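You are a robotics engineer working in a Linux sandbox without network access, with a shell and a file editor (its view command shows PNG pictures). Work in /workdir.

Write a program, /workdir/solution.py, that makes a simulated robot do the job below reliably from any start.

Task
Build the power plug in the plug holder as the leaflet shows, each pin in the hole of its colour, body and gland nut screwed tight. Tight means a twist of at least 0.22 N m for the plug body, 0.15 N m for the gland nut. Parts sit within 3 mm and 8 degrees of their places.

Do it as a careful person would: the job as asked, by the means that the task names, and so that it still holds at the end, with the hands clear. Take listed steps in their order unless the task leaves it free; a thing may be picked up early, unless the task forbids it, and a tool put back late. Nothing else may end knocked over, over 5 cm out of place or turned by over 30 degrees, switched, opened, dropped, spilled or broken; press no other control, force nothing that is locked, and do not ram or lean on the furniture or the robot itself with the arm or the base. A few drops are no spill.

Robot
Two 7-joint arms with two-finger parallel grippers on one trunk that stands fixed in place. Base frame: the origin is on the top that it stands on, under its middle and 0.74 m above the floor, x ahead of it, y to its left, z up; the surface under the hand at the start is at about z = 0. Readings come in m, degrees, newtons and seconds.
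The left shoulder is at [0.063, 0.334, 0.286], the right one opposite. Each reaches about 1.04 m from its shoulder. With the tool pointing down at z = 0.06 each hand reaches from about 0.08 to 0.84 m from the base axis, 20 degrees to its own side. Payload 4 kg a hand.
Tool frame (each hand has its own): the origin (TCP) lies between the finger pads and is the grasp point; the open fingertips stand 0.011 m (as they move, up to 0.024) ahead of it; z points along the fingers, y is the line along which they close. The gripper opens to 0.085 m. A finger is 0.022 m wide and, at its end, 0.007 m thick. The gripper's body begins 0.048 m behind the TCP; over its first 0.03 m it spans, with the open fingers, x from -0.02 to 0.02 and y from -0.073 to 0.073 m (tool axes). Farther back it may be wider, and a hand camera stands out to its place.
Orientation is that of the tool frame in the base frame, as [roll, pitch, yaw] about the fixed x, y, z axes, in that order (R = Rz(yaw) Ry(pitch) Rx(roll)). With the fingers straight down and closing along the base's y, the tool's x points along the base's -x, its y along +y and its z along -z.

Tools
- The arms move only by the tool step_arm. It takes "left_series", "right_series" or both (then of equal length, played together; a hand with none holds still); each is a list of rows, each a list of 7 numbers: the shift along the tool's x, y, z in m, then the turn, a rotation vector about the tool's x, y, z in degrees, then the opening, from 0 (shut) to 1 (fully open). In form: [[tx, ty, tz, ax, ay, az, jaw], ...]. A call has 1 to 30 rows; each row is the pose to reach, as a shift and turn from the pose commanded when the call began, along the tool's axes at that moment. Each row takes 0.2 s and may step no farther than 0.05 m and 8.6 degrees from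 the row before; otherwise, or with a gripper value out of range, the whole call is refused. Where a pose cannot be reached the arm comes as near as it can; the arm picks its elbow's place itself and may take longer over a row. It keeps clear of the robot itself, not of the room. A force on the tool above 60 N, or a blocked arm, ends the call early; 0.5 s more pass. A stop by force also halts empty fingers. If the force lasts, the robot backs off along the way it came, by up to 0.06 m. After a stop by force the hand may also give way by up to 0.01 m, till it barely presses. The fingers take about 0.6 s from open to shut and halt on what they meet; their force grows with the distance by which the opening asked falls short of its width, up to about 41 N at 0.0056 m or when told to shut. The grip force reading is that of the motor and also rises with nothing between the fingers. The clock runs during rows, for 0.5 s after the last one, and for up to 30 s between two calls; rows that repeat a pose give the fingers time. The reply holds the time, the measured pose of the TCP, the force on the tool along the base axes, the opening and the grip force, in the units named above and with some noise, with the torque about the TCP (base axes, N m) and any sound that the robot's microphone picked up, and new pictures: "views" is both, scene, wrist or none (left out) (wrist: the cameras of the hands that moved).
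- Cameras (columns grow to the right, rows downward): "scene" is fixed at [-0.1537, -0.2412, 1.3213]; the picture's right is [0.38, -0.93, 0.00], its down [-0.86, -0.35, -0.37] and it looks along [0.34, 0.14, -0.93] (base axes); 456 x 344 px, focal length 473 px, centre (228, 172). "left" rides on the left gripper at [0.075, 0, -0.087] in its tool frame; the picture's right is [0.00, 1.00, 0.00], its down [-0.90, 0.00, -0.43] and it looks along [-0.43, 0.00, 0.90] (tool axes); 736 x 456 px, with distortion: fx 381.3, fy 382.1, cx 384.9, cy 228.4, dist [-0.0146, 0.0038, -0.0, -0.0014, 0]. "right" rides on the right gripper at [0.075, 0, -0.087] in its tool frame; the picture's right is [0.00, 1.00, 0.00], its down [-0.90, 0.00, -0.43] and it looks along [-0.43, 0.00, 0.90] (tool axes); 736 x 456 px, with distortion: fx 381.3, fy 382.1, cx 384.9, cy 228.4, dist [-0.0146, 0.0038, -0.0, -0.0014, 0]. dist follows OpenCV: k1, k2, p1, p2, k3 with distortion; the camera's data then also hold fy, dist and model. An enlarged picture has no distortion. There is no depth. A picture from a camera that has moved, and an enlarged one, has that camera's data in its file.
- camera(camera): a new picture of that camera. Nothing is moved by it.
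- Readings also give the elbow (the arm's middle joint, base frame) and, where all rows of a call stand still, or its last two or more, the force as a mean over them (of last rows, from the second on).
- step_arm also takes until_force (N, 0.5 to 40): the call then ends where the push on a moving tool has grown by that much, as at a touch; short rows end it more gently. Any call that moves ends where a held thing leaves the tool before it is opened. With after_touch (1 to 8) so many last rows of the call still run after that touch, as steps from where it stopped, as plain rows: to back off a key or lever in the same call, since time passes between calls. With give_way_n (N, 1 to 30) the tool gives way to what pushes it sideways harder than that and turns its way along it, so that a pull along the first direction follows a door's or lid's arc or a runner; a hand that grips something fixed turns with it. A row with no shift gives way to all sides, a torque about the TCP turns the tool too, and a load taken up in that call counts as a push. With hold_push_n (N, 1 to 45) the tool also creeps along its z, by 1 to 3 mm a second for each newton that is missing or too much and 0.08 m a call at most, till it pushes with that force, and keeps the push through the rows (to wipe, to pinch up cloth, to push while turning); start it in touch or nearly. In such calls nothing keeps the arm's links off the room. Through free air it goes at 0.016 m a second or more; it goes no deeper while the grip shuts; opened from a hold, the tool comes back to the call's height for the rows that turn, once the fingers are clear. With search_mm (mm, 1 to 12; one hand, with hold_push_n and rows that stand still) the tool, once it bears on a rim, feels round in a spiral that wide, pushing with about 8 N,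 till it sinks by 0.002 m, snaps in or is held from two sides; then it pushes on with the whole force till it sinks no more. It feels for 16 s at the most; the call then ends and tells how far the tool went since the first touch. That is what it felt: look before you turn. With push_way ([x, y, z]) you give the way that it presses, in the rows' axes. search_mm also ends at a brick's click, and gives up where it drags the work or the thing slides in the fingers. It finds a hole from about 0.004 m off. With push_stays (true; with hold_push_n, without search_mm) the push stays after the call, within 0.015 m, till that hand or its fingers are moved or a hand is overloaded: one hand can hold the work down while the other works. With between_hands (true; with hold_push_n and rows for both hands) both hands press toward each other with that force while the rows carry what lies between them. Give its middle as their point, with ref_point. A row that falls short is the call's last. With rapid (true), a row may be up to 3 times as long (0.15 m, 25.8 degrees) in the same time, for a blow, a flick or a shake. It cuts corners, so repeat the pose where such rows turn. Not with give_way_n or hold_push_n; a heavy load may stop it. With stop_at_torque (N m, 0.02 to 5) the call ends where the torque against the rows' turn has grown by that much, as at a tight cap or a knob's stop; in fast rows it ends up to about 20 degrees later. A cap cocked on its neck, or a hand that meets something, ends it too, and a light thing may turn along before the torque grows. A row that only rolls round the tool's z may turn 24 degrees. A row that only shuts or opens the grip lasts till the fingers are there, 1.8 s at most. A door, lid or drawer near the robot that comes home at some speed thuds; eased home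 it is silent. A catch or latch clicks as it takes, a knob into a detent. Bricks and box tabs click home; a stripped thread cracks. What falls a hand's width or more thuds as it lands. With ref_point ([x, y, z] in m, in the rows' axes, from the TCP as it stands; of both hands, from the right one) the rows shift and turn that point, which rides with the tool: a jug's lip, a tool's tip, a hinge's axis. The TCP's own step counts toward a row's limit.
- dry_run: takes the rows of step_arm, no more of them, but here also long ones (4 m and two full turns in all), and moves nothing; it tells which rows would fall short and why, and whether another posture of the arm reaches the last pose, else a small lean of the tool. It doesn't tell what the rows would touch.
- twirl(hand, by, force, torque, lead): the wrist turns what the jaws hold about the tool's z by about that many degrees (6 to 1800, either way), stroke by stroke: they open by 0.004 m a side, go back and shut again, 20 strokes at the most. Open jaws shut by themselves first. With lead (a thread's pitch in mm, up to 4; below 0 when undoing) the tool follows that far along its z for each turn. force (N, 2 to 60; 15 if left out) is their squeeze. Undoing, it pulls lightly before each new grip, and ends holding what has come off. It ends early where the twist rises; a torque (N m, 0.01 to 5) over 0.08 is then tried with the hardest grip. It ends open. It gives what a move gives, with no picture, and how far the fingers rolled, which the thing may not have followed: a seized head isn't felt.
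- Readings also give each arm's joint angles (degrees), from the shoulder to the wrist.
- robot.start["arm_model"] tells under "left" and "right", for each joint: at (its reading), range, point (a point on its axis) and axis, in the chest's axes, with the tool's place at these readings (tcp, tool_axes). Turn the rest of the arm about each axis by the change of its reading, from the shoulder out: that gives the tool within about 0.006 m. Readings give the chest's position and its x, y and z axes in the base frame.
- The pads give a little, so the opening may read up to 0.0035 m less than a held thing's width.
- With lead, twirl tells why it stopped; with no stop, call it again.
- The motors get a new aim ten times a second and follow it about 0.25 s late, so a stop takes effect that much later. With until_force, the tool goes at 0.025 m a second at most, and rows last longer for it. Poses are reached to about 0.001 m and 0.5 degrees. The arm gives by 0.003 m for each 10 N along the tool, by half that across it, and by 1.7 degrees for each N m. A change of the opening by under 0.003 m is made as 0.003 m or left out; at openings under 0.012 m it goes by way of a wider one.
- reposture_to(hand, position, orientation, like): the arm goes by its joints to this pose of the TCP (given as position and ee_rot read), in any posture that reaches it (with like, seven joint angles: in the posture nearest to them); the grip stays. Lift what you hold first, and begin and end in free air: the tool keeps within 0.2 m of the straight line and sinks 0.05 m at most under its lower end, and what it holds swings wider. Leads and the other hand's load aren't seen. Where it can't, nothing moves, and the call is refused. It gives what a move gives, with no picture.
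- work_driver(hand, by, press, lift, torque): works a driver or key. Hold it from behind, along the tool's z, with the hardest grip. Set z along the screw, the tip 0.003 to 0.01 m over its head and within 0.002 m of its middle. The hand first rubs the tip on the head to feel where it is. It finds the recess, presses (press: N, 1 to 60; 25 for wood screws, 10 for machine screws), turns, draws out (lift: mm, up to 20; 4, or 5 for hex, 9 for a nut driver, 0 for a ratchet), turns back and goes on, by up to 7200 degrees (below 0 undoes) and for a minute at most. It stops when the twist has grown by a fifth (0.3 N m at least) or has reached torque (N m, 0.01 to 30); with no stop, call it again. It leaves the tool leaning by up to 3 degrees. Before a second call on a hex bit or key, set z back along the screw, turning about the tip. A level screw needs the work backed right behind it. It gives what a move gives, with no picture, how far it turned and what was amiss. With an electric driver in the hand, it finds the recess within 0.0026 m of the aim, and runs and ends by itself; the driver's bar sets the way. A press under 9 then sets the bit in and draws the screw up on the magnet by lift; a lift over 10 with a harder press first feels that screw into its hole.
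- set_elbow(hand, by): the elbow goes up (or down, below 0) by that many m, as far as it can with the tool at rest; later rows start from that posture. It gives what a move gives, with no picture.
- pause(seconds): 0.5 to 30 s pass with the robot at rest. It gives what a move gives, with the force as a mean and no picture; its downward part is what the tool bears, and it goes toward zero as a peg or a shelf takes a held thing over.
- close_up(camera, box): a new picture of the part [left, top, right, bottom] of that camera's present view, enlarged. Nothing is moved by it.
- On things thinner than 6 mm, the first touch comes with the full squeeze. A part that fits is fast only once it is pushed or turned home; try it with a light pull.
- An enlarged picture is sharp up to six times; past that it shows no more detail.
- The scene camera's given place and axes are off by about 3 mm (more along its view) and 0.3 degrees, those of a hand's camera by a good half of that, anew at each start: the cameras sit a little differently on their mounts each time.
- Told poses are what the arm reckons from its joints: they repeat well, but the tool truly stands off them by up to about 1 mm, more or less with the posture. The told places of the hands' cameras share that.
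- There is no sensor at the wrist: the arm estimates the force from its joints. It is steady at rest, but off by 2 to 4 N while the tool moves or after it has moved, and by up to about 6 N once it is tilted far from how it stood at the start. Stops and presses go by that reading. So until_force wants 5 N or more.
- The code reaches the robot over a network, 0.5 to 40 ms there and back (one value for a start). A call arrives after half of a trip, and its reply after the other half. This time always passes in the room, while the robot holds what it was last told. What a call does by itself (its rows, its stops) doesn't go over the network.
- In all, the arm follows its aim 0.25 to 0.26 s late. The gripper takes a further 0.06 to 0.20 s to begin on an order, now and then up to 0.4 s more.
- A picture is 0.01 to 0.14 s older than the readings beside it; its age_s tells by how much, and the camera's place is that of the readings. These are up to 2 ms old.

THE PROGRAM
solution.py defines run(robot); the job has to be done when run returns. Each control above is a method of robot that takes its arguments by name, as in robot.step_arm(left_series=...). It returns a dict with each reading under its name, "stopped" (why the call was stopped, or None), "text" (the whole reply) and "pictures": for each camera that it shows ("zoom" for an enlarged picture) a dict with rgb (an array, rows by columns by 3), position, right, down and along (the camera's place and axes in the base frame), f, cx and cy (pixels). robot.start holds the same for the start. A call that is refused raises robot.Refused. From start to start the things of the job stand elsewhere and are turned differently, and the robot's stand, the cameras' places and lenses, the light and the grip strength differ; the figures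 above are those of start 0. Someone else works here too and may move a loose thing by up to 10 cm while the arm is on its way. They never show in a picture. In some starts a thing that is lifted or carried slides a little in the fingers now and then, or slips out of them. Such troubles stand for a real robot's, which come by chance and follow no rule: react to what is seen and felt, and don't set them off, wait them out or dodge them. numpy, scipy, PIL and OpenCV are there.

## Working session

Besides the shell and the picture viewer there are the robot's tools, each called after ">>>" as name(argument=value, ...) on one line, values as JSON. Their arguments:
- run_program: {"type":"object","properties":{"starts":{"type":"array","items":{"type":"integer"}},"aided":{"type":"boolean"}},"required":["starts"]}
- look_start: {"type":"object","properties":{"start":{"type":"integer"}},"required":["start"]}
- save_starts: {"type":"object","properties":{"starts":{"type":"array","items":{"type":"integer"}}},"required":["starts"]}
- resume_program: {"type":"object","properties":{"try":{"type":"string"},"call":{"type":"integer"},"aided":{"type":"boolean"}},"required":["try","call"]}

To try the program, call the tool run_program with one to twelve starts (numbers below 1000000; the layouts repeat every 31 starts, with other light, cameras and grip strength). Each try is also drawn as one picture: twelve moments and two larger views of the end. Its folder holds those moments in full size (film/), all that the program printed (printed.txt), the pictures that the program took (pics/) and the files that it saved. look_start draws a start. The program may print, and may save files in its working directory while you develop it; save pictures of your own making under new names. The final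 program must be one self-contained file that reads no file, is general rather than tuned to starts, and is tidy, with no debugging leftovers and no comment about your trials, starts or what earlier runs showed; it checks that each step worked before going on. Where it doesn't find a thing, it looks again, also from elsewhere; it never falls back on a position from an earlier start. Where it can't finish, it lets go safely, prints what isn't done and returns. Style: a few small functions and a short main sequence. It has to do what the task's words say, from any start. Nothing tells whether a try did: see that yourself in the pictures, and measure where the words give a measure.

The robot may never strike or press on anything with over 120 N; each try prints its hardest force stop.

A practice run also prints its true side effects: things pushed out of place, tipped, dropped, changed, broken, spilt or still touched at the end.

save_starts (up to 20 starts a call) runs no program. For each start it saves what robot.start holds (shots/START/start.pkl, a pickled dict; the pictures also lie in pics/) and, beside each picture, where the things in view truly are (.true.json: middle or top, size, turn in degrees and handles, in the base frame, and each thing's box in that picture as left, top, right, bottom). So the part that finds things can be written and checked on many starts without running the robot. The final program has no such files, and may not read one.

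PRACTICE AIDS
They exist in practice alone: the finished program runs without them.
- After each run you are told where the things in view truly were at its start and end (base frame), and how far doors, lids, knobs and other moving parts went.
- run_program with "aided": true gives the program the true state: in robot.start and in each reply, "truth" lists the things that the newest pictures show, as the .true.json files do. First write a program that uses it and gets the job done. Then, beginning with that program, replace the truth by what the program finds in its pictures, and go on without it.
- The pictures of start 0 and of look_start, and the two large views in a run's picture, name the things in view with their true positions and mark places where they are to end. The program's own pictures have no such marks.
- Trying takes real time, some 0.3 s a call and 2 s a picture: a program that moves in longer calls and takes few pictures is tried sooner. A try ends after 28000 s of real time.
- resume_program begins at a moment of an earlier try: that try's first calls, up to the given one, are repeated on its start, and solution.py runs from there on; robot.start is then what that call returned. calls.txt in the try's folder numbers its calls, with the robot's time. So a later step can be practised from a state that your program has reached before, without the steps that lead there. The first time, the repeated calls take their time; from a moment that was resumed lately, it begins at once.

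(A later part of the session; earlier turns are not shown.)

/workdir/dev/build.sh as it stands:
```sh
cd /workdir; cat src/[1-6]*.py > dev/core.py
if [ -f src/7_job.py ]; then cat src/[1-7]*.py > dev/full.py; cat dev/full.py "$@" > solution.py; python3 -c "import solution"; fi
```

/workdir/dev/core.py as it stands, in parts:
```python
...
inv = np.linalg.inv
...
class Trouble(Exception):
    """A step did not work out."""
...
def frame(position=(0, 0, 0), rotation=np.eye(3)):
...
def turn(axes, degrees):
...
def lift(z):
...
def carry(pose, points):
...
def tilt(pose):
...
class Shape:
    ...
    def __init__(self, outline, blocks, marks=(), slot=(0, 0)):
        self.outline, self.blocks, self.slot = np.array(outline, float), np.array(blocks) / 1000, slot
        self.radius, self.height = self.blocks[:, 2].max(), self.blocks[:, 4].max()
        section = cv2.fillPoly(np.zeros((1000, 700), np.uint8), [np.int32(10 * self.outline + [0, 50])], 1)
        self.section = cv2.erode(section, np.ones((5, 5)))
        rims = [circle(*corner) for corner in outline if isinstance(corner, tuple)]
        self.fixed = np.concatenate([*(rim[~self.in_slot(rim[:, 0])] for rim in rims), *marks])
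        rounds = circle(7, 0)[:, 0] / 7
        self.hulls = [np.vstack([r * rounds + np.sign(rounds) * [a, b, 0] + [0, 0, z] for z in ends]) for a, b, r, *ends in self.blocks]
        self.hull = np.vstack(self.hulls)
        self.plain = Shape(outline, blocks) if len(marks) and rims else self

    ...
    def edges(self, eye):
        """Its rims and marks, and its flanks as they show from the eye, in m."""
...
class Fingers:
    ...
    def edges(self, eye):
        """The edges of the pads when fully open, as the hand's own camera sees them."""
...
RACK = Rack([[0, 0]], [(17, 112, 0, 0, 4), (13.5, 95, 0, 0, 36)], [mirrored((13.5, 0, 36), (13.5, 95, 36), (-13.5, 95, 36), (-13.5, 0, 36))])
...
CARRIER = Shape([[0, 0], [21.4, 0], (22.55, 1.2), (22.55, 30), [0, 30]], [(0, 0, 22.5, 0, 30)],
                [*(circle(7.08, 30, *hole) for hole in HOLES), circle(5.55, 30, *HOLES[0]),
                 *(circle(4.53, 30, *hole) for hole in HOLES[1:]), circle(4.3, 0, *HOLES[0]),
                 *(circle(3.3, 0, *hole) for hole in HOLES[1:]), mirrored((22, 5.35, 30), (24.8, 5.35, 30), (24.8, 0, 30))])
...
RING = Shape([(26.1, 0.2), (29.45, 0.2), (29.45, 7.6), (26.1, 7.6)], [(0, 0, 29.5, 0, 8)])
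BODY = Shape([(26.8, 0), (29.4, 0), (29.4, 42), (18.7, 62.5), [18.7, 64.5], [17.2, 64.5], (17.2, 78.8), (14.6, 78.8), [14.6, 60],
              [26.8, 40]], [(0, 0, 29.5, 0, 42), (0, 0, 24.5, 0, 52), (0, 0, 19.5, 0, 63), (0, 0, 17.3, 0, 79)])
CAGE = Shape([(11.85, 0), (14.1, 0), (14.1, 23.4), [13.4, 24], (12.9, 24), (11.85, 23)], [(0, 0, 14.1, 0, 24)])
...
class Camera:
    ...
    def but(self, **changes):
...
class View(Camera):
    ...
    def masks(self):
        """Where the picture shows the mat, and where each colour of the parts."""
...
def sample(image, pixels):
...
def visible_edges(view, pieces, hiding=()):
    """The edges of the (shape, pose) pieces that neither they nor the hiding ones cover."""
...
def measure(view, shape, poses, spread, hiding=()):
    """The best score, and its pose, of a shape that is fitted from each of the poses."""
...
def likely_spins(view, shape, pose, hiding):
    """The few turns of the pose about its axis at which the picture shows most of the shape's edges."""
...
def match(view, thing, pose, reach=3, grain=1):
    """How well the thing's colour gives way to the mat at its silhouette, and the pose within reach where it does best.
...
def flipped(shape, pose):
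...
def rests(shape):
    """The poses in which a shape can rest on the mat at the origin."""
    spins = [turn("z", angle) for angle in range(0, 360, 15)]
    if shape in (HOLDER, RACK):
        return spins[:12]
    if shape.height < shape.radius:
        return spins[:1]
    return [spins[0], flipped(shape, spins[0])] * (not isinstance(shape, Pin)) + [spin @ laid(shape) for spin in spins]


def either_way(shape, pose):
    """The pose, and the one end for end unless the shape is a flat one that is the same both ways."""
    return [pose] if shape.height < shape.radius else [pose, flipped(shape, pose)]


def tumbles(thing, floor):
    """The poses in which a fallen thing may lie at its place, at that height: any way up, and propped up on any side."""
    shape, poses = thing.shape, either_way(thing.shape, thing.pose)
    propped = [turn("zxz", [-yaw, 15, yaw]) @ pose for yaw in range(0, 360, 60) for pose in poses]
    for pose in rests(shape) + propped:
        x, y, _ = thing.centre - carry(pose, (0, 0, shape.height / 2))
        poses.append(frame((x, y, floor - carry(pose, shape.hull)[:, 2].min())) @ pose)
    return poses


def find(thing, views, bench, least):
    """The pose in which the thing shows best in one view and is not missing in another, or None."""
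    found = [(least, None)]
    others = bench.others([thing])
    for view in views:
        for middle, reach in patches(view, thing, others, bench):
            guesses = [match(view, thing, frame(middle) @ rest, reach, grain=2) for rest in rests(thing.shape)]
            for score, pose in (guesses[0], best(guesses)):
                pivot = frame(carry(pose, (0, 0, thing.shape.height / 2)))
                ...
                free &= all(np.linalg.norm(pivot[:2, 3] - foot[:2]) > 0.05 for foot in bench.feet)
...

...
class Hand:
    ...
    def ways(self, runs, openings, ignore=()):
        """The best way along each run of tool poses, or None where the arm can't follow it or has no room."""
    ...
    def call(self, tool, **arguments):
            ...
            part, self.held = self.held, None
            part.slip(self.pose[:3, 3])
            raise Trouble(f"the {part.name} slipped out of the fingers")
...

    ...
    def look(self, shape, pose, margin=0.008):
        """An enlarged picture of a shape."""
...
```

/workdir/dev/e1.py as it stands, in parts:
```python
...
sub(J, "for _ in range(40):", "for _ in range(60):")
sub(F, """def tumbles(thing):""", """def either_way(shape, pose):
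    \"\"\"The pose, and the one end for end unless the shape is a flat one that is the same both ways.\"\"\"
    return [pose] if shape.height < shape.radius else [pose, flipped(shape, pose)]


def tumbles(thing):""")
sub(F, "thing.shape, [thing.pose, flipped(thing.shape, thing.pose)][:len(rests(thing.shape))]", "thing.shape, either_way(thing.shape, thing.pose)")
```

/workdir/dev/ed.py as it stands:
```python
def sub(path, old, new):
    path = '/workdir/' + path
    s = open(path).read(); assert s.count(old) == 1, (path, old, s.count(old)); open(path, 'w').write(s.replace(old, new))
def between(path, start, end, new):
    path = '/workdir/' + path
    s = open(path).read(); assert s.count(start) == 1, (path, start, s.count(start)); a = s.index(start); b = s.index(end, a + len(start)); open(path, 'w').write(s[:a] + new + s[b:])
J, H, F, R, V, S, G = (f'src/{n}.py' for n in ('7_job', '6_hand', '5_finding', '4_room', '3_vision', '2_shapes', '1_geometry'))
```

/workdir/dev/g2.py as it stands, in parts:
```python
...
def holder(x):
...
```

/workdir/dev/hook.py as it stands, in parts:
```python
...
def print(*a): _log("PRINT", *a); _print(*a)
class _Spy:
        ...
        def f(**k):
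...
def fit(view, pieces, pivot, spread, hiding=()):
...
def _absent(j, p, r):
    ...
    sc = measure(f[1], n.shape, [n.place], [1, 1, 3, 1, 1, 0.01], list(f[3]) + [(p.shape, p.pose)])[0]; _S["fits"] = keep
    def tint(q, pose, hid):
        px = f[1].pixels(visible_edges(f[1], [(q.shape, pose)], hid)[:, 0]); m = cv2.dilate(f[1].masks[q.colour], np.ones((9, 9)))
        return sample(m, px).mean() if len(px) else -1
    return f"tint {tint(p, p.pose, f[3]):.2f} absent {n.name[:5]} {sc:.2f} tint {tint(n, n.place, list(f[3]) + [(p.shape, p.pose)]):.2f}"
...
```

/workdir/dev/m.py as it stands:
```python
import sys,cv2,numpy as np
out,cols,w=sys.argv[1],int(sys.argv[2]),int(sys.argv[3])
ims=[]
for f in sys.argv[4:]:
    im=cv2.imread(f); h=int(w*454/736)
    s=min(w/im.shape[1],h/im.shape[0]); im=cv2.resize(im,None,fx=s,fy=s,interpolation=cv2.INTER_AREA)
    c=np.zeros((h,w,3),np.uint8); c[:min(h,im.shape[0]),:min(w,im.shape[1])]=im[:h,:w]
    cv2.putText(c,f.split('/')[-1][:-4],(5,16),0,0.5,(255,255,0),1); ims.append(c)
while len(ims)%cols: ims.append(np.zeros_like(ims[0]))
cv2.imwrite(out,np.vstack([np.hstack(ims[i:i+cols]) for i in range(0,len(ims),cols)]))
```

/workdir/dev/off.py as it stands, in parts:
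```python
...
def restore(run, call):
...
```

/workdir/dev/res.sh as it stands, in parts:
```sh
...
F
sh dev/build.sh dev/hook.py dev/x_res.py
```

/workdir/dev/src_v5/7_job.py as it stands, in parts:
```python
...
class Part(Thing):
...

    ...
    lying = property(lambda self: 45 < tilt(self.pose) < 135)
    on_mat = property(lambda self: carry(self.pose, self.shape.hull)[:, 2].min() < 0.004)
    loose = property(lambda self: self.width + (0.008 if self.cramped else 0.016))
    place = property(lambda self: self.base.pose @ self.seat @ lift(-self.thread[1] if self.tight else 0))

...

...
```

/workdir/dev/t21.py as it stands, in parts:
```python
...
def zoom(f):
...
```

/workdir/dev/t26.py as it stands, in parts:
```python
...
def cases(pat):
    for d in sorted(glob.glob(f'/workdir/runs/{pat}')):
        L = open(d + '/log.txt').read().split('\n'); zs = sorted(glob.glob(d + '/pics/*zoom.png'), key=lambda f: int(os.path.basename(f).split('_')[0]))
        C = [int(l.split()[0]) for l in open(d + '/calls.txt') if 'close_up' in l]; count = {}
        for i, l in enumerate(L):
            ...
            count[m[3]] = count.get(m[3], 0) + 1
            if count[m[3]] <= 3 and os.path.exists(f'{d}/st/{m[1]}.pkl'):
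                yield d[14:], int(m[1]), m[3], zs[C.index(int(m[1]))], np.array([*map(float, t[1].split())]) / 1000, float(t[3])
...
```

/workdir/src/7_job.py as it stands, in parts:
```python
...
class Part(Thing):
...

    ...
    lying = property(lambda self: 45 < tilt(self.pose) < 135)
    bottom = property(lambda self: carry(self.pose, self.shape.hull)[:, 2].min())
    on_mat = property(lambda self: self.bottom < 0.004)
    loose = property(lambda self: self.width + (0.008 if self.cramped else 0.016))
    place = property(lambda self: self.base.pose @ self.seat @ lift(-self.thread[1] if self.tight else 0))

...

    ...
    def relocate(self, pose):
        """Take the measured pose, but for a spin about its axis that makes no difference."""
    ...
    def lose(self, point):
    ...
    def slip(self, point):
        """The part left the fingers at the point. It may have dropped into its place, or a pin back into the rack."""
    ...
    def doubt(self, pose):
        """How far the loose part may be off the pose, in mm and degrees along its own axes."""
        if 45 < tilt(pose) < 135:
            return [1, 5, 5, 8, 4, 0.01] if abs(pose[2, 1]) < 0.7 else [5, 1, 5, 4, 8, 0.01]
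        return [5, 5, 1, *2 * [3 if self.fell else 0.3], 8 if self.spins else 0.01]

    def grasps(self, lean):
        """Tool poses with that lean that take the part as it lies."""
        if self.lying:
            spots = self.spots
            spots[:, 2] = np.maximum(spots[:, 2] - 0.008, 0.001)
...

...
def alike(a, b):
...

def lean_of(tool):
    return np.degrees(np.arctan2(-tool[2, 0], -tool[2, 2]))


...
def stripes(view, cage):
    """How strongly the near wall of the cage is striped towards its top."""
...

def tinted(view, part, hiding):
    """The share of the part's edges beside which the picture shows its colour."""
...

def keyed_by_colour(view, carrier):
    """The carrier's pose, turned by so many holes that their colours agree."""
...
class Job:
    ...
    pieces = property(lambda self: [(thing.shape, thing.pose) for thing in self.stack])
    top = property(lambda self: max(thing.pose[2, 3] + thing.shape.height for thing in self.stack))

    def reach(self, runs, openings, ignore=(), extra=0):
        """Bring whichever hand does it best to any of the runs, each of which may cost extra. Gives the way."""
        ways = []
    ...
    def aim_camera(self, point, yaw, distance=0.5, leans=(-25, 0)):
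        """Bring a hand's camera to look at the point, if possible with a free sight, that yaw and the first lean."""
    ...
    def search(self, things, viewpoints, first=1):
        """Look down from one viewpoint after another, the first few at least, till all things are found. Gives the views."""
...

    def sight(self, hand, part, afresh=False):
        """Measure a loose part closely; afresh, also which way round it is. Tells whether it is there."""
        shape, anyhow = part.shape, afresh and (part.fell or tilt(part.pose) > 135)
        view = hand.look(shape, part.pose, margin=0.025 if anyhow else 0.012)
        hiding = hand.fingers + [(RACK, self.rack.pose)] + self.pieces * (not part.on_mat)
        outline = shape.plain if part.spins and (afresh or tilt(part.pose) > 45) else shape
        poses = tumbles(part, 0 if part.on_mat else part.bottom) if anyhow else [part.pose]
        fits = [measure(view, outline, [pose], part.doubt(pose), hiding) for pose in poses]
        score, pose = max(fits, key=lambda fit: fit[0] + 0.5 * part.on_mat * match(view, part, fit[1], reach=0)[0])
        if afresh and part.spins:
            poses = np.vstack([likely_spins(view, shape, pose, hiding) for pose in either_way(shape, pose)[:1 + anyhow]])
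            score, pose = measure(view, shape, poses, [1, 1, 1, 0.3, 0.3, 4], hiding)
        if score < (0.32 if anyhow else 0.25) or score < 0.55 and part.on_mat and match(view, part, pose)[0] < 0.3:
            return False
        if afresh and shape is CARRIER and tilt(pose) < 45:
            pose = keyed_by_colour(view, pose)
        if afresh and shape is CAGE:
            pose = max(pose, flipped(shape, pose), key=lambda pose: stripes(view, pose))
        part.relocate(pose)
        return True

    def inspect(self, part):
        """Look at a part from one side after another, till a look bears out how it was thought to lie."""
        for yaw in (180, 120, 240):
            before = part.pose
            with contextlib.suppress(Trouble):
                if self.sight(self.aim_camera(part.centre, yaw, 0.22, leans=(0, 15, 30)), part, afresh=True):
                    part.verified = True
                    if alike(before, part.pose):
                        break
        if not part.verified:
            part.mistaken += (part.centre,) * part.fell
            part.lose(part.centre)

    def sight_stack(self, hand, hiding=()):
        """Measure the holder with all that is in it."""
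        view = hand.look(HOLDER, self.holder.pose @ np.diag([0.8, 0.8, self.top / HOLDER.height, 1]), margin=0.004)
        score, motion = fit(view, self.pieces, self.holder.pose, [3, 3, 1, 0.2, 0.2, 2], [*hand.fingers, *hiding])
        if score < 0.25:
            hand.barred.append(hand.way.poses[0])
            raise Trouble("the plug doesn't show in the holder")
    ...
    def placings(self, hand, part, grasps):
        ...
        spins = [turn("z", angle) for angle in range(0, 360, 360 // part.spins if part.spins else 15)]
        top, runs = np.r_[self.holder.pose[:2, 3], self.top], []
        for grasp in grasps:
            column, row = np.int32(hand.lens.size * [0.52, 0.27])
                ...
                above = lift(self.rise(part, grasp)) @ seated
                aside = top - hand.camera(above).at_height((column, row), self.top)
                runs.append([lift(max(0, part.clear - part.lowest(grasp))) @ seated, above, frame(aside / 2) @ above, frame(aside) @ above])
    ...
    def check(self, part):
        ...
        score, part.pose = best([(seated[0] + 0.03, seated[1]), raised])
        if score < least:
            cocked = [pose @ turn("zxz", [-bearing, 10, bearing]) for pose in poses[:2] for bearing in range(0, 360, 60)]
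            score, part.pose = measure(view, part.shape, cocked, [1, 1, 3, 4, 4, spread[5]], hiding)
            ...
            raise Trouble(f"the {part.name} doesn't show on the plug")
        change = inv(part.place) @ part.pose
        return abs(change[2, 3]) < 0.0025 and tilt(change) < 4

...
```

View /workdir/dev/a.png

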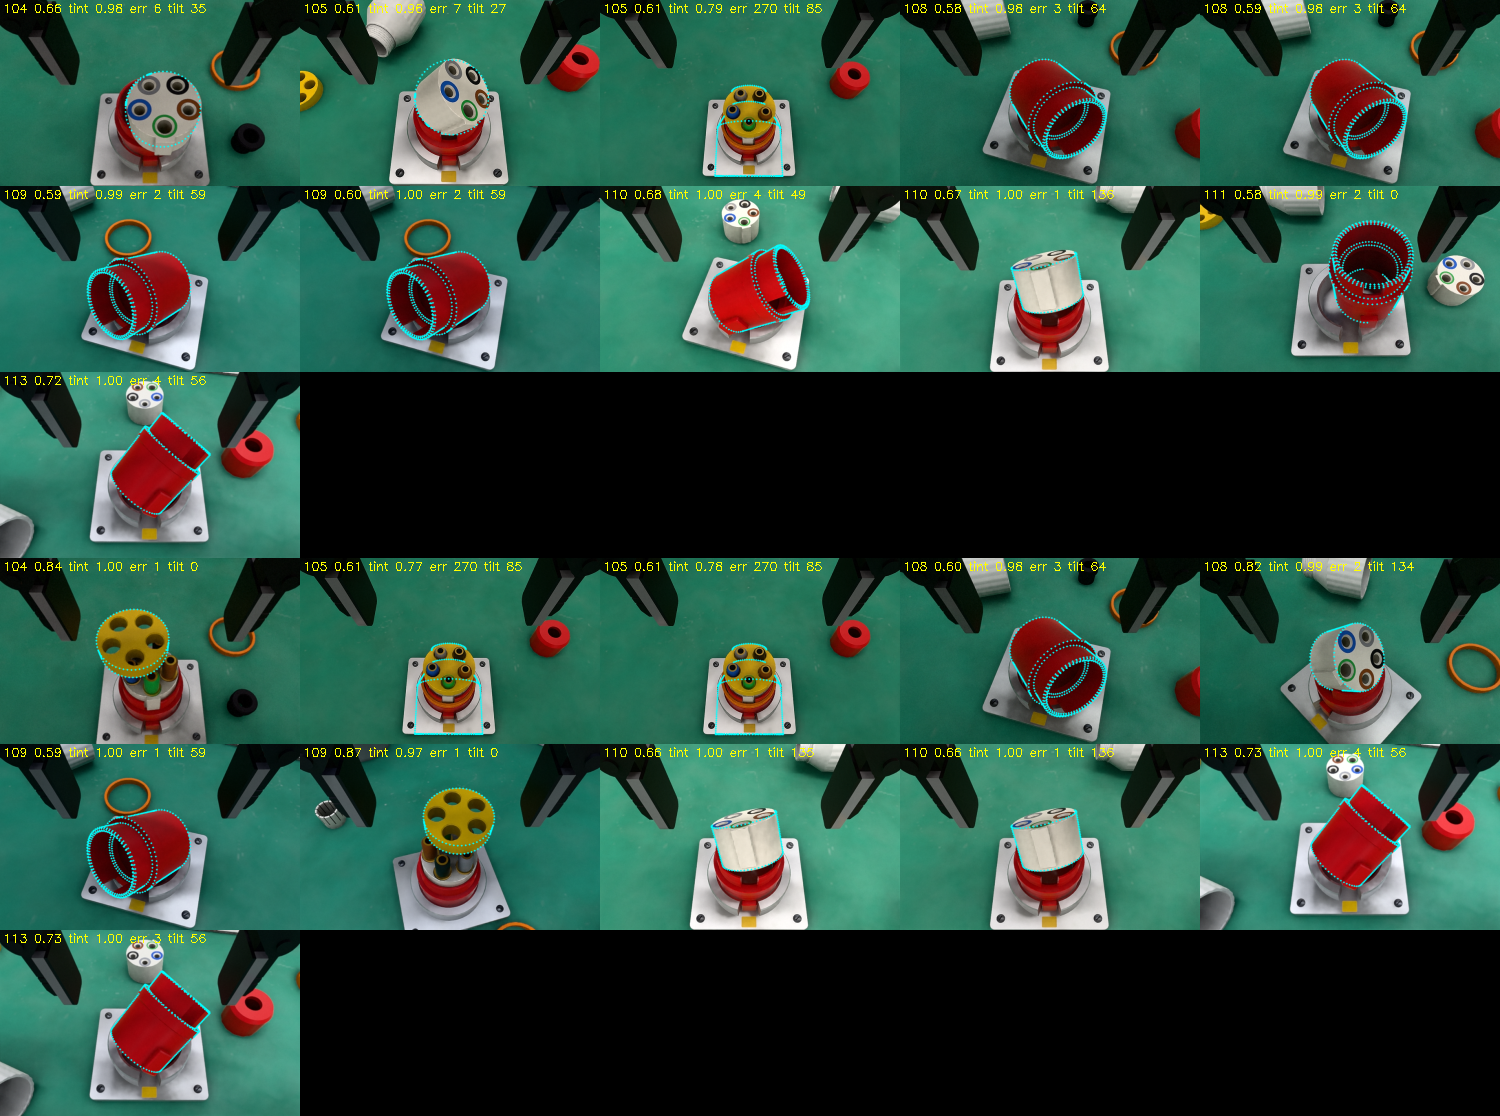

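```bash
cd /workdir && python3 dev/m.py dev/a.png 4 370 $(ls runs/062_start108/*check_ring* | head -2) $(ls runs/062_start110/*check_ring* | head -2); grep -h "check [a-z ]* True tint" runs/0[56]*/log.txt | sed -E 's/.*check ([a-z]+) ?(pin)? True tint ([0-9.-]+) absent ([a-z]+) +([0-9.]+) tint ([0-9.-]+) o[0-9]+ \[([0-9.]+).*/\1 \3 \4 \5 \6 \7/' | python3 -c "
import sys,collections,numpy as np
A=collections.defaultdict(list);B=collections.defaultdict(list)
for l in sys.stdin:
    t=l.split()
    if len(t)==6: A[t[0]].append((float(t[1]),float(t[5]))); B[t[2]].append((float(t[3]),float(t[4])))
for k,v in A.items(): v=np.array(v); print('present',k,len(v),'tint',np.sort(v[:,0])[:4],'score',np.sort(v[:,1])[:4])
for k,v in B.items(): v=np.array(v); print('absent',k,len(v),'score',np.sort(v[:,0])[-4:],'tint',np.sort(v[:,1])[-4:])
"
```

```text
present shell 72 tint [1. 1. 1. 1.] score [0.46 0.47 0.48 0.49]
present carrier 69 tint [0.97 0.97 0.98 0.98] score [0.75 0.77 0.77 0.78]
present green 67 tint [1. 1. 1. 1.] score [0.61 0.64 0.67 0.68]
present brown 67 tint [1. 1. 1. 1.] score [0.62 0.63 0.63 0.65]
present black 65 tint [0.98 0.98 0.99 0.99] score [0.55 0.57 0.59 0.62]
present grey 65 tint [1. 1. 1. 1.] score [0.62 0.65 0.67 0.68]
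present blue 64 tint [1. 1. 1. 1.] score [0.68 0.71 0.74 0.75]
present retainer 64 tint [0.98 0.99 0.99 0.99] score [0.7  0.7  0.72 0.72]
present body 57 tint [1. 1. 1. 1.] score [0.54 0.56 0.57 0.58]
present cage 55 tint [0.75 0.86 0.91 0.91] score [0.3  0.31 0.33 0.34]
present grommet 52 tint [1. 1. 1. 1.] score [0.61 0.63 0.63 0.64]
present ring 48 tint [0.82 0.83 0.83 0.86] score [0.43 0.43 0.44 0.47]
absent carri 72 score [0.32 0.33 0.33 0.35] tint [0.19 0.19 0.21 0.27]
absent green 69 score [0.33 0.34 0.34 0.35] tint [1. 1. 1. 1.]
absent brown 67 score [0.25 0.25 0.26 0.27] tint [1. 1. 1. 1.]
absent black 67 score [0.24 0.25 0.27 0.34] tint [1. 1. 1. 1.]
absent grey 65 score [0.32 0.32 0.34 0.36] tint [1. 1. 1. 1.]
absent blue 65 score [0.24 0.25 0.25 0.26] tint [1. 1. 1. 1.]
absent retai 64 score [0.38 0.43 0.44 0.45] tint [0.25 0.25 0.26 0.27]
absent ring 64 score [0.54 0.54 0.55 0.58] tint [0.14 0.15 0.16 0.27]
absent cage 57 score [0.43 0.43 0.44 0.44] tint [0.75 0.82 0.83 0.85]
absent gromm 55 score [0.59 0.59 0.59 0.62] tint [0.47 0.48 0.51 0.52]
absent nut 52 score [0.17 0.17 0.18 0.19] tint [0.   0.   0.   0.09]
absent body 48 score [0.28 0.29 0.31 0.32] tint [0.47 0.48 0.48 0.49]ls: cannot access 'runs/062_start108/*check_ring*': No such file or directory
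ls: cannot access 'runs/062_start110/*check_ring*': No such file or directory
Traceback (most recent call last):
  File "/workdir/dev/m.py", line 10, in <module>
    cv2.imwrite(out,np.vstack([np.hstack(ims[i:i+cols]) for i in range(0,len(ims),cols)]))
                    ~~~~~~~~~^^^^^^^^^^^^^^^^^^^^^^^^^^^^^^^^^^^^^^^^^^^^^^^^^^^^^^^^^^^^
ValueError: need at least one array to concatenate
```

View /workdir/dev/a.png

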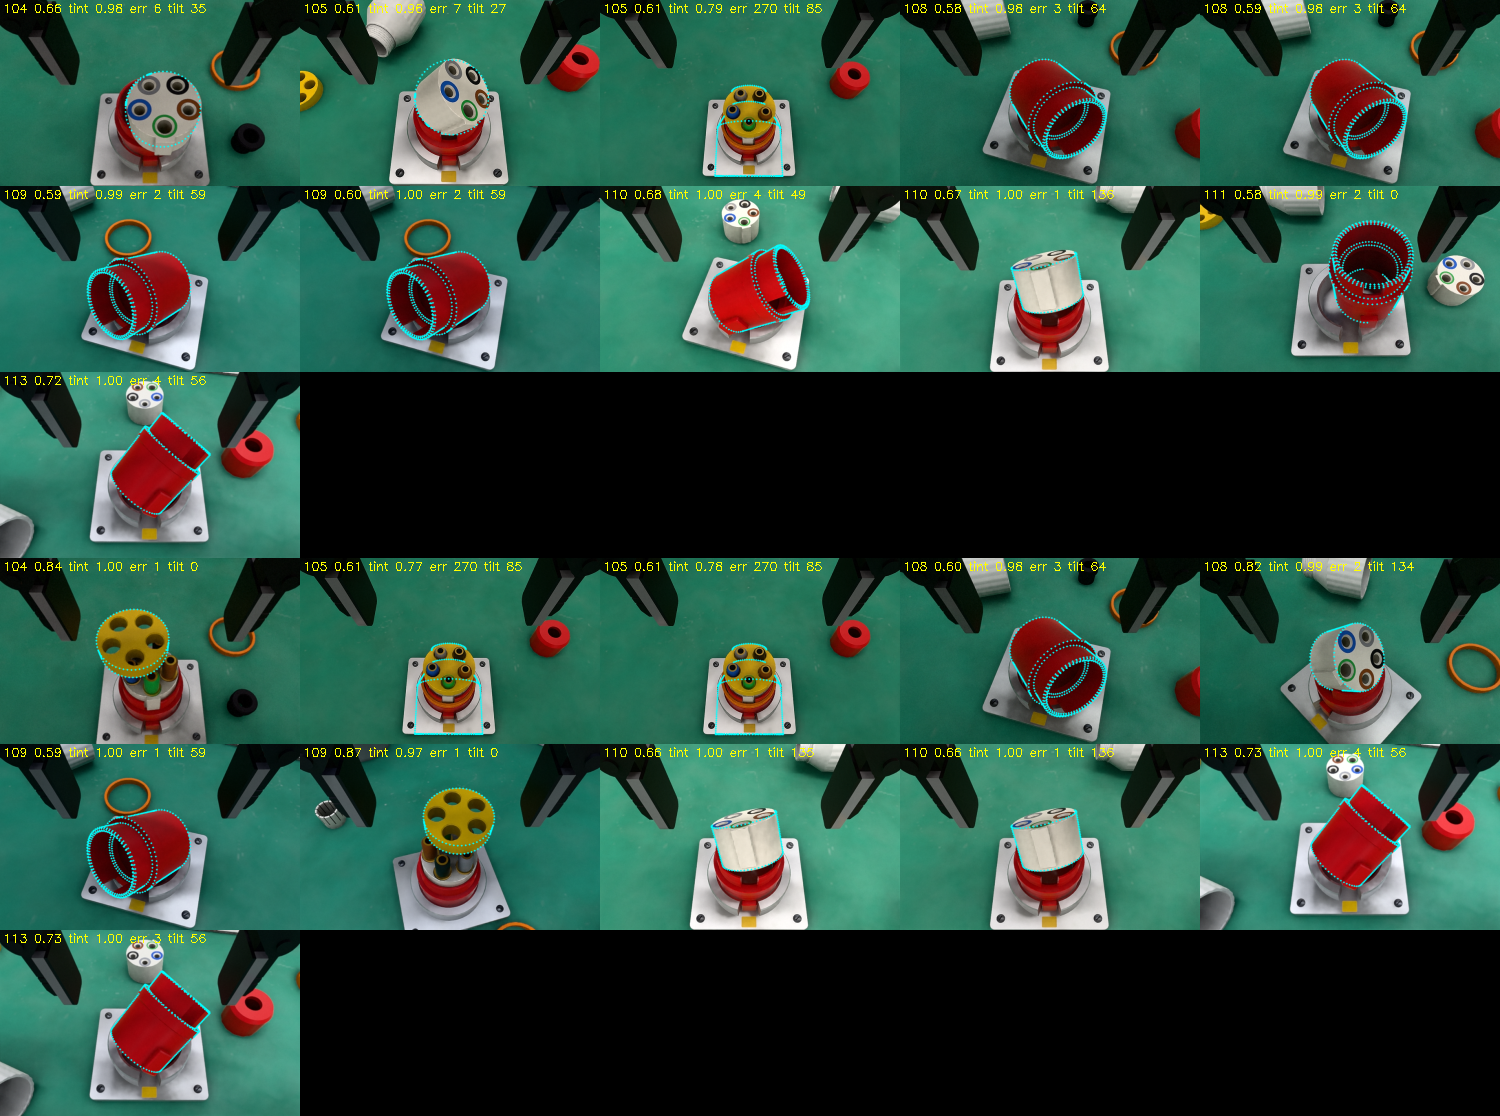

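```bash
cd /workdir && f() { for o in $(grep "check TROUBLE the ring" runs/$1/log.txt | grep -oE " o[0-9]+" | head -2 | tr -d ' o'); do ls runs/$1/o$(printf %03d $o)_*; done; }; python3 dev/m.py dev/a.png 4 370 $(f 062_start108) $(f 062_start110); grep -A3 "DROP ring" runs/062_start110/log.txt | cut -c1-150
```

```text
3200.1 #1519 DROP ring 24 mm off the plug
3205.0 #1522 PRINT Trying again: the ring slipped out of the fingers.
3205.0 #1522 STATE find_again ring
3209.0 #1524    travel right glide  4.0s [ 73.   7.  -4.  88.  25.  79. -81.] off [-1. -1.  0. -0.]
```

View /workdir/dev/a.png

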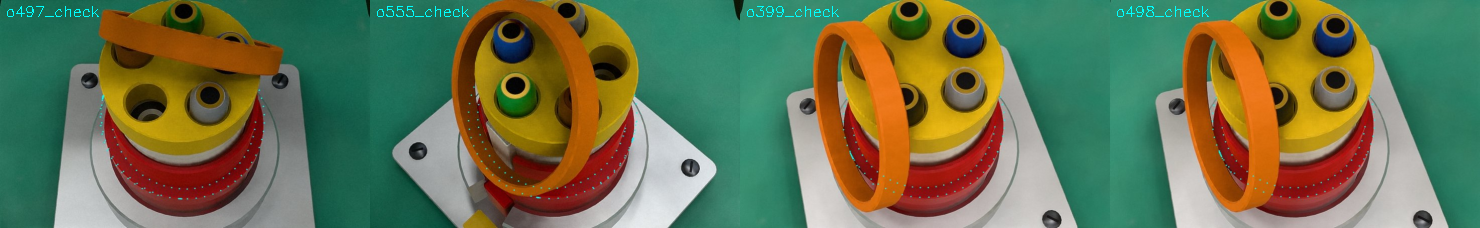

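```bash
cd /workdir/dev && python3 - <<'EOF'
from ed import *
between(F, "def tumbles(", "def find(", '''def tumbles(thing):
    """The poses in which a fallen thing may lie at its place on the mat: any way up, and propped up on any side."""
    shape, poses = thing.shape, either_way(thing.shape, thing.pose)
    propped = [turn("zxz", [-yaw, 15, yaw]) @ pose for yaw in range(0, 360, 60) for pose in poses]
    for pose in rests(shape) + propped:
        x, y, _ = thing.centre - carry(pose, (0, 0, shape.height / 2))
        poses.append(frame((x, y, -carry(pose, shape.hull)[:, 2].min())) @ pose)
    return poses


def perches(shape, point):
    """The poses in which a fallen shape may have come to rest on the point, or in a hollow there, at any slant."""
    poses = []
    for slant in np.radians(range(0, 91 if shape.flat else 181, 22)):
        for yaw in np.linspace(0, 360, round(1 + 15 * np.sin(slant)), endpoint=False):
            pose = turn("yz", [np.degrees(slant), yaw]) @ lift(-shape.height / 2)
            height = -carry(pose, shape.hull)[:, 2].min() * (1 - np.sin(slant) / 2)
            poses.append(frame(point) @ lift(height - 0.008) @ pose)
    return poses


''')
sub(F, "    if shape.height < shape.radius:\n", "    if shape.flat:\n")
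sub(F, '''    """The pose, and the one end for end unless the shape is a flat one that is the same both ways."""
    return [pose] if shape.height < shape.radius else [pose, flipped(shape, pose)]''', '''    return [pose] if shape.flat else [pose, flipped(shape, pose)]''')
sub(S, "        section = cv2.fillPoly(", "        self.flat = self.height < self.radius  # such a shape is the same either way up\n        section = cv2.fillPoly(")
sub(J, """    bottom = property(lambda self: carry(self.pose, self.shape.hull)[:, 2].min())
    on_mat = property(lambda self: self.bottom < 0.004)
""", """    on_mat = property(lambda self: carry(self.pose, self.shape.hull)[:, 2].min() < 0.004)
    perched = property(lambda self: self.fell and not self.on_mat and not self.is_pin)
""")
sub(J, '''        if 45 < tilt(pose) < 135:
            return [1, 5''', '''        if self.perched:
            return [3, 3, 3, 5, 5, 0.01]
        if 45 < tilt(pose) < 135:
            return [1, 5''')
between(J, "def tinted(", "def keyed_by_colour(", '''def borne_out(view, part, pose, hiding):
    """Whether more than edges tell that the part is there: the cage's slits, or else its colour beside those edges."""
    if part.shape is CAGE:
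        return max(stripes(view, pose) for pose in either_way(CAGE, pose)) > 300
    pixels = view.pixels(visible_edges(view, [(part.shape, pose)], hiding)[:, 0])
    tint = sample(cv2.dilate(view.masks[part.colour], np.ones((9, 9))), pixels).mean()
    return tint > (0.7 if part.shape is RING else 0.88)


''')
between(J, "    def sight(self, hand, part, afresh=False):", "    def sight_stack(", '''    def sight(self, hand, part, afresh=False):
        """Measure a loose part closely; afresh, also which way round it is. Tells whether it is there."""
        shape, anyhow = part.shape, afresh and (part.fell or tilt(part.pose) > 135)
        view = hand.look(shape, part.pose, margin=0.03 if anyhow else 0.012)
        hiding = hand.fingers + [(RACK, self.rack.pose)] + self.pieces * (not part.on_mat)
        outline, poses = shape.plain if part.spins and (afresh or tilt(part.pose) > 45) else shape, [part.pose]
        if anyhow and part.perched:
            poses += [measure(view, outline, [pose], [12, 12, 12, 8, 8, 0.01], hiding)[1] for pose in perches(shape, self.peak)]
        elif anyhow:
            poses = tumbles(part)
        fits = [measure(view, outline, [pose], part.doubt(pose), hiding) for pose in poses]
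        fits.sort(key=lambda fit: -fit[0] - 0.5 * part.on_mat * match(view, part, fit[1], reach=0)[0])
        score, pose = fits[0]
        if afresh and part.spins:
            poses = distinct([pose for _, pose in fits for pose in either_way(shape, pose)[:1 + anyhow]], 6)
            poses = np.vstack([likely_spins(view, shape, pose, hiding) for pose in poses])
            score, pose = measure(view, shape, poses, [1, 1, 1, *2 * [3 if anyhow else 0.3], 4], hiding)
        if score < (0.32 if anyhow else 0.25) or score < 0.55 and part.on_mat and match(view, part, pose)[0] < 0.3:
            return False
        if afresh and part.perched and not borne_out(view, part, pose, hiding):
            return False
        if afresh and shape is CARRIER and tilt(pose) < 45:
            pose = keyed_by_colour(view, pose)
        if afresh and shape is CAGE:
            pose = max(either_way(shape, pose), key=lambda pose: stripes(view, pose))
        part.relocate(pose)
        return True

    def inspect(self, part):
        """Look at a part from one side after another, till a look bears out how it was thought to lie."""
        for yaw in (180, 120, 240):
            pose, centre = part.pose, part.centre
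            with contextlib.suppress(Trouble):
                if self.sight(self.aim_camera(centre, yaw, 0.22, leans=(0, 15, 30)), part, afresh=True):
                    part.verified |= np.linalg.norm(part.centre - centre) < 0.006
                    if alike(pose, part.pose):
                        break
        if not part.verified:
            part.mistaken += (part.centre,) * part.fell
            part.lose(part.centre)

''')
sub(J, '''def lean_of(tool):''', '''def distinct(poses, count):
    """The first few of the poses whose axes point different ways."""
    return [pose for i, pose in enumerate(poses) if all(pose[:3, 2] @ other[:3, 2] < 0.97 for other in poses[:i])][:count]


def lean_of(tool):''')
sub(J, '''for thing in self.stack))

    def reach(''', '''for thing in self.stack))
    peak = property(lambda self: np.r_[self.holder.pose[:2, 3], self.top])

    def reach(''')
sub(J, "        top, runs = np.r_[self.holder.pose[:2, 3], self.top], []\n", "        runs = []\n")
sub(J, "aside = top - hand.camera", "aside = self.peak - hand.camera")
between(J, "        if score < least:\n            cocked", "        change = inv(part.place) @ part.pose\n        return abs", '''        if score < least or part.fell and not borne_out(view, part, part.pose, hiding):
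            part.lose(part.place[:3, 3])
            if not part.is_pin:
                part.pose = frame(self.peak)
            raise Trouble(f"the {part.name} doesn't show in its place")
''')
sub(H, "part.slip(self.pose[:3, 3])", "part.slip((self.pose @ inv(self.grasp))[:3, 3])")
sub(J, '''        if self.lying:
            spots = self.spots''', '''        if self.lying and self.shape.flat:
            return []
        if self.lying:
            spots = self.spots''')
sub('dev/hook.py', '''    def tint(q, pose, hid):
''', '''    def tint(q, pose, hid):
        if q.shape is CAGE: return max(stripes(f[1], x) for x in either_way(CAGE, pose))
''')
EOF
cd .. && sh dev/build.sh dev/hook.py && cd dev && cat > t27.py <<'EOF'
from t26 import *
# stripes of present and absent cages
P, A = [], []
for d in sorted(glob.glob('/workdir/runs/0[56][0-9]_start*')):
    if not os.path.exists(d + '/st'): continue
    L = open(d + '/log.txt').read().split('\n'); zs = sorted(glob.glob(d + '/pics/*zoom.png'), key=lambda f: int(os.path.basename(f).split('_')[0]))
    C = [int(l.split()[0]) for l in open(d + '/calls.txt') if 'close_up' in l]
    if len(C) != len(zs): continue
    for l in L:
        m = re.search(r'#(\d+) +check (cage|body) True tint', l)
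        if m and os.path.exists(f'{d}/st/{m[1]}.pkl'):
            job, by = restore(d[14:], int(m[1])); v = zoom(zs[C.index(int(m[1]))]); p = by['cage']; job.stack = job.stack[:11]
            s, motion = fit(v, [(BODY, by['body'].pose)], job.holder.pose, [4, 4, 3, 0.3, 0.3, 0.01]); v = v.but(pose=inv(motion) @ v.pose)
            s, pose = measure(v, CAGE, [p.place], [1, 1, 3, 1, 1, 0.01], job.pieces)
            (P if m[2] == 'cage' else A).append([round(stripes(v, x)) for x in either_way(CAGE, pose)])
print(sorted(P)); print(sorted(A, key=max))
EOF
python3 t27.py
```

```text
[[128, 207], [206, 457], [919, 283], [995, 226], [996, 185], [1010, 243], [1020, 161], [1067, 353], [1076, 159], [1076, 215], [1084, 145], [1112, 253], [1127, 228], [1146, 200], [1158, 206], [1181, 214], [1204, 316], [1215, 178], [1216, 320], [1226, 191], [1236, 193], [1238, 305], [1238, 323], [1239, 180], [1250, 256], [1253, 261], [1253, 267], [1257, 208], [1287, 232], [1298, 169], [1300, 178], [1306, 195], [1316, 256], [1331, 222], [1354, 282], [1359, 228], [1360, 367], [1381, 239], [1394, 224], [1410, 262], [1413, 267], [1420, 257], [1424, 251], [1427, 356], [1452, 281], [1456, 259], [1464, 243], [1482, 230], [1520, 265], [1534, 311], [1546, 394], [1553, 224], [1587, 333], [1684, 237], [1807, 262]]
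[[81, 138], [104, 166], [147, 172], [90, 175], [107, 200], [98, 203], [109, 210], [141, 212], [146, 226], [148, 227], [137, 229], [107, 231], [116, 234], [111, 237], [157, 240], [128, 243], [165, 245], [164, 245], [127, 246], [130, 249], [184, 250], [154, 260], [114, 260], [138, 264], [74, 266], [274, 216], [113, 283], [105, 283], [279, 288], [290, 198], [183, 296], [152, 300], [180, 303], [136, 305], [74, 310], [124, 311], [300, 315], [189, 319], [154, 319], [178, 329], [118, 331], [151, 332], [169, 333], [219, 341], [189, 345], [181, 345], [155, 347], [149, 351], [158, 358], [157, 379], [242, 396], [133, 409], [120, 411], [161, 449], [171, 501]]
```

```bash
cd /workdir; ls; ls dev; wc -l src/* 2>/dev/null || wc -l dev/src/*; cat dev/build.sh
```

```text
dev
log.txt
pics
runs
shots
solution.py
src
start0
a.png
a0.png
a1.png
b.png
ba.py
build.sh
cal.py
core.py
cov.py
data.py
drop.py
drop2.py
e1.py
e2.py
e3.py
e4.py
e5.py
ed.py
exp.py
f0.txt
f0a.txt
f1.txt
f1a.txt
feas.py
full.py
g1.py
g2.py
g3.py
g4.py
g5.py
g6.py
geo.py
he_left.npy
he_right.npy
hook.py
kin.py
leaf.png
lib0.py
m.py
meas.py
mont.py
off.py
res.sh
s.py
s2.py
s_main.py
scene_m0.png
scene_m1.png
scene_m2.png
shapes0.py
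shells.pkl
src_v1
src_v2
src_v3
src_v4
src_v5
t1.py
t10.py
t11.py
t12.py
t13.py
t14.py
t15.py
t16.py
t17.py
t18.py
t19.py
t2.py
t20.py
t21.py
t22.py
t23.py
t23_c.txt
t23_s.txt
t24.py
t25.py
t25_1.txt
t25_2.txt
t26.py
t26_0.txt
t26_1.txt
t27.py
t3.py
t4.py
t5.py
t6.py
t7.py
t8.py
t9.py
tab.py
vis.py
x_data.py
x_lib.py
x_main.py
x_res.py
xb.sh
  110 src/1_geometry.py
  150 src/2_shapes.py
  168 src/3_vision.py
  185 src/4_room.py
  111 src/5_finding.py
  257 src/6_hand.py
  667 src/7_job.py
 1648 total
cd /workdir; cat src/[1-6]*.py > dev/core.py
if [ -f src/7_job.py ]; then cat src/[1-7]*.py > dev/full.py; cat dev/full.py "$@" > solution.py; python3 -c "import solution"; fi
```

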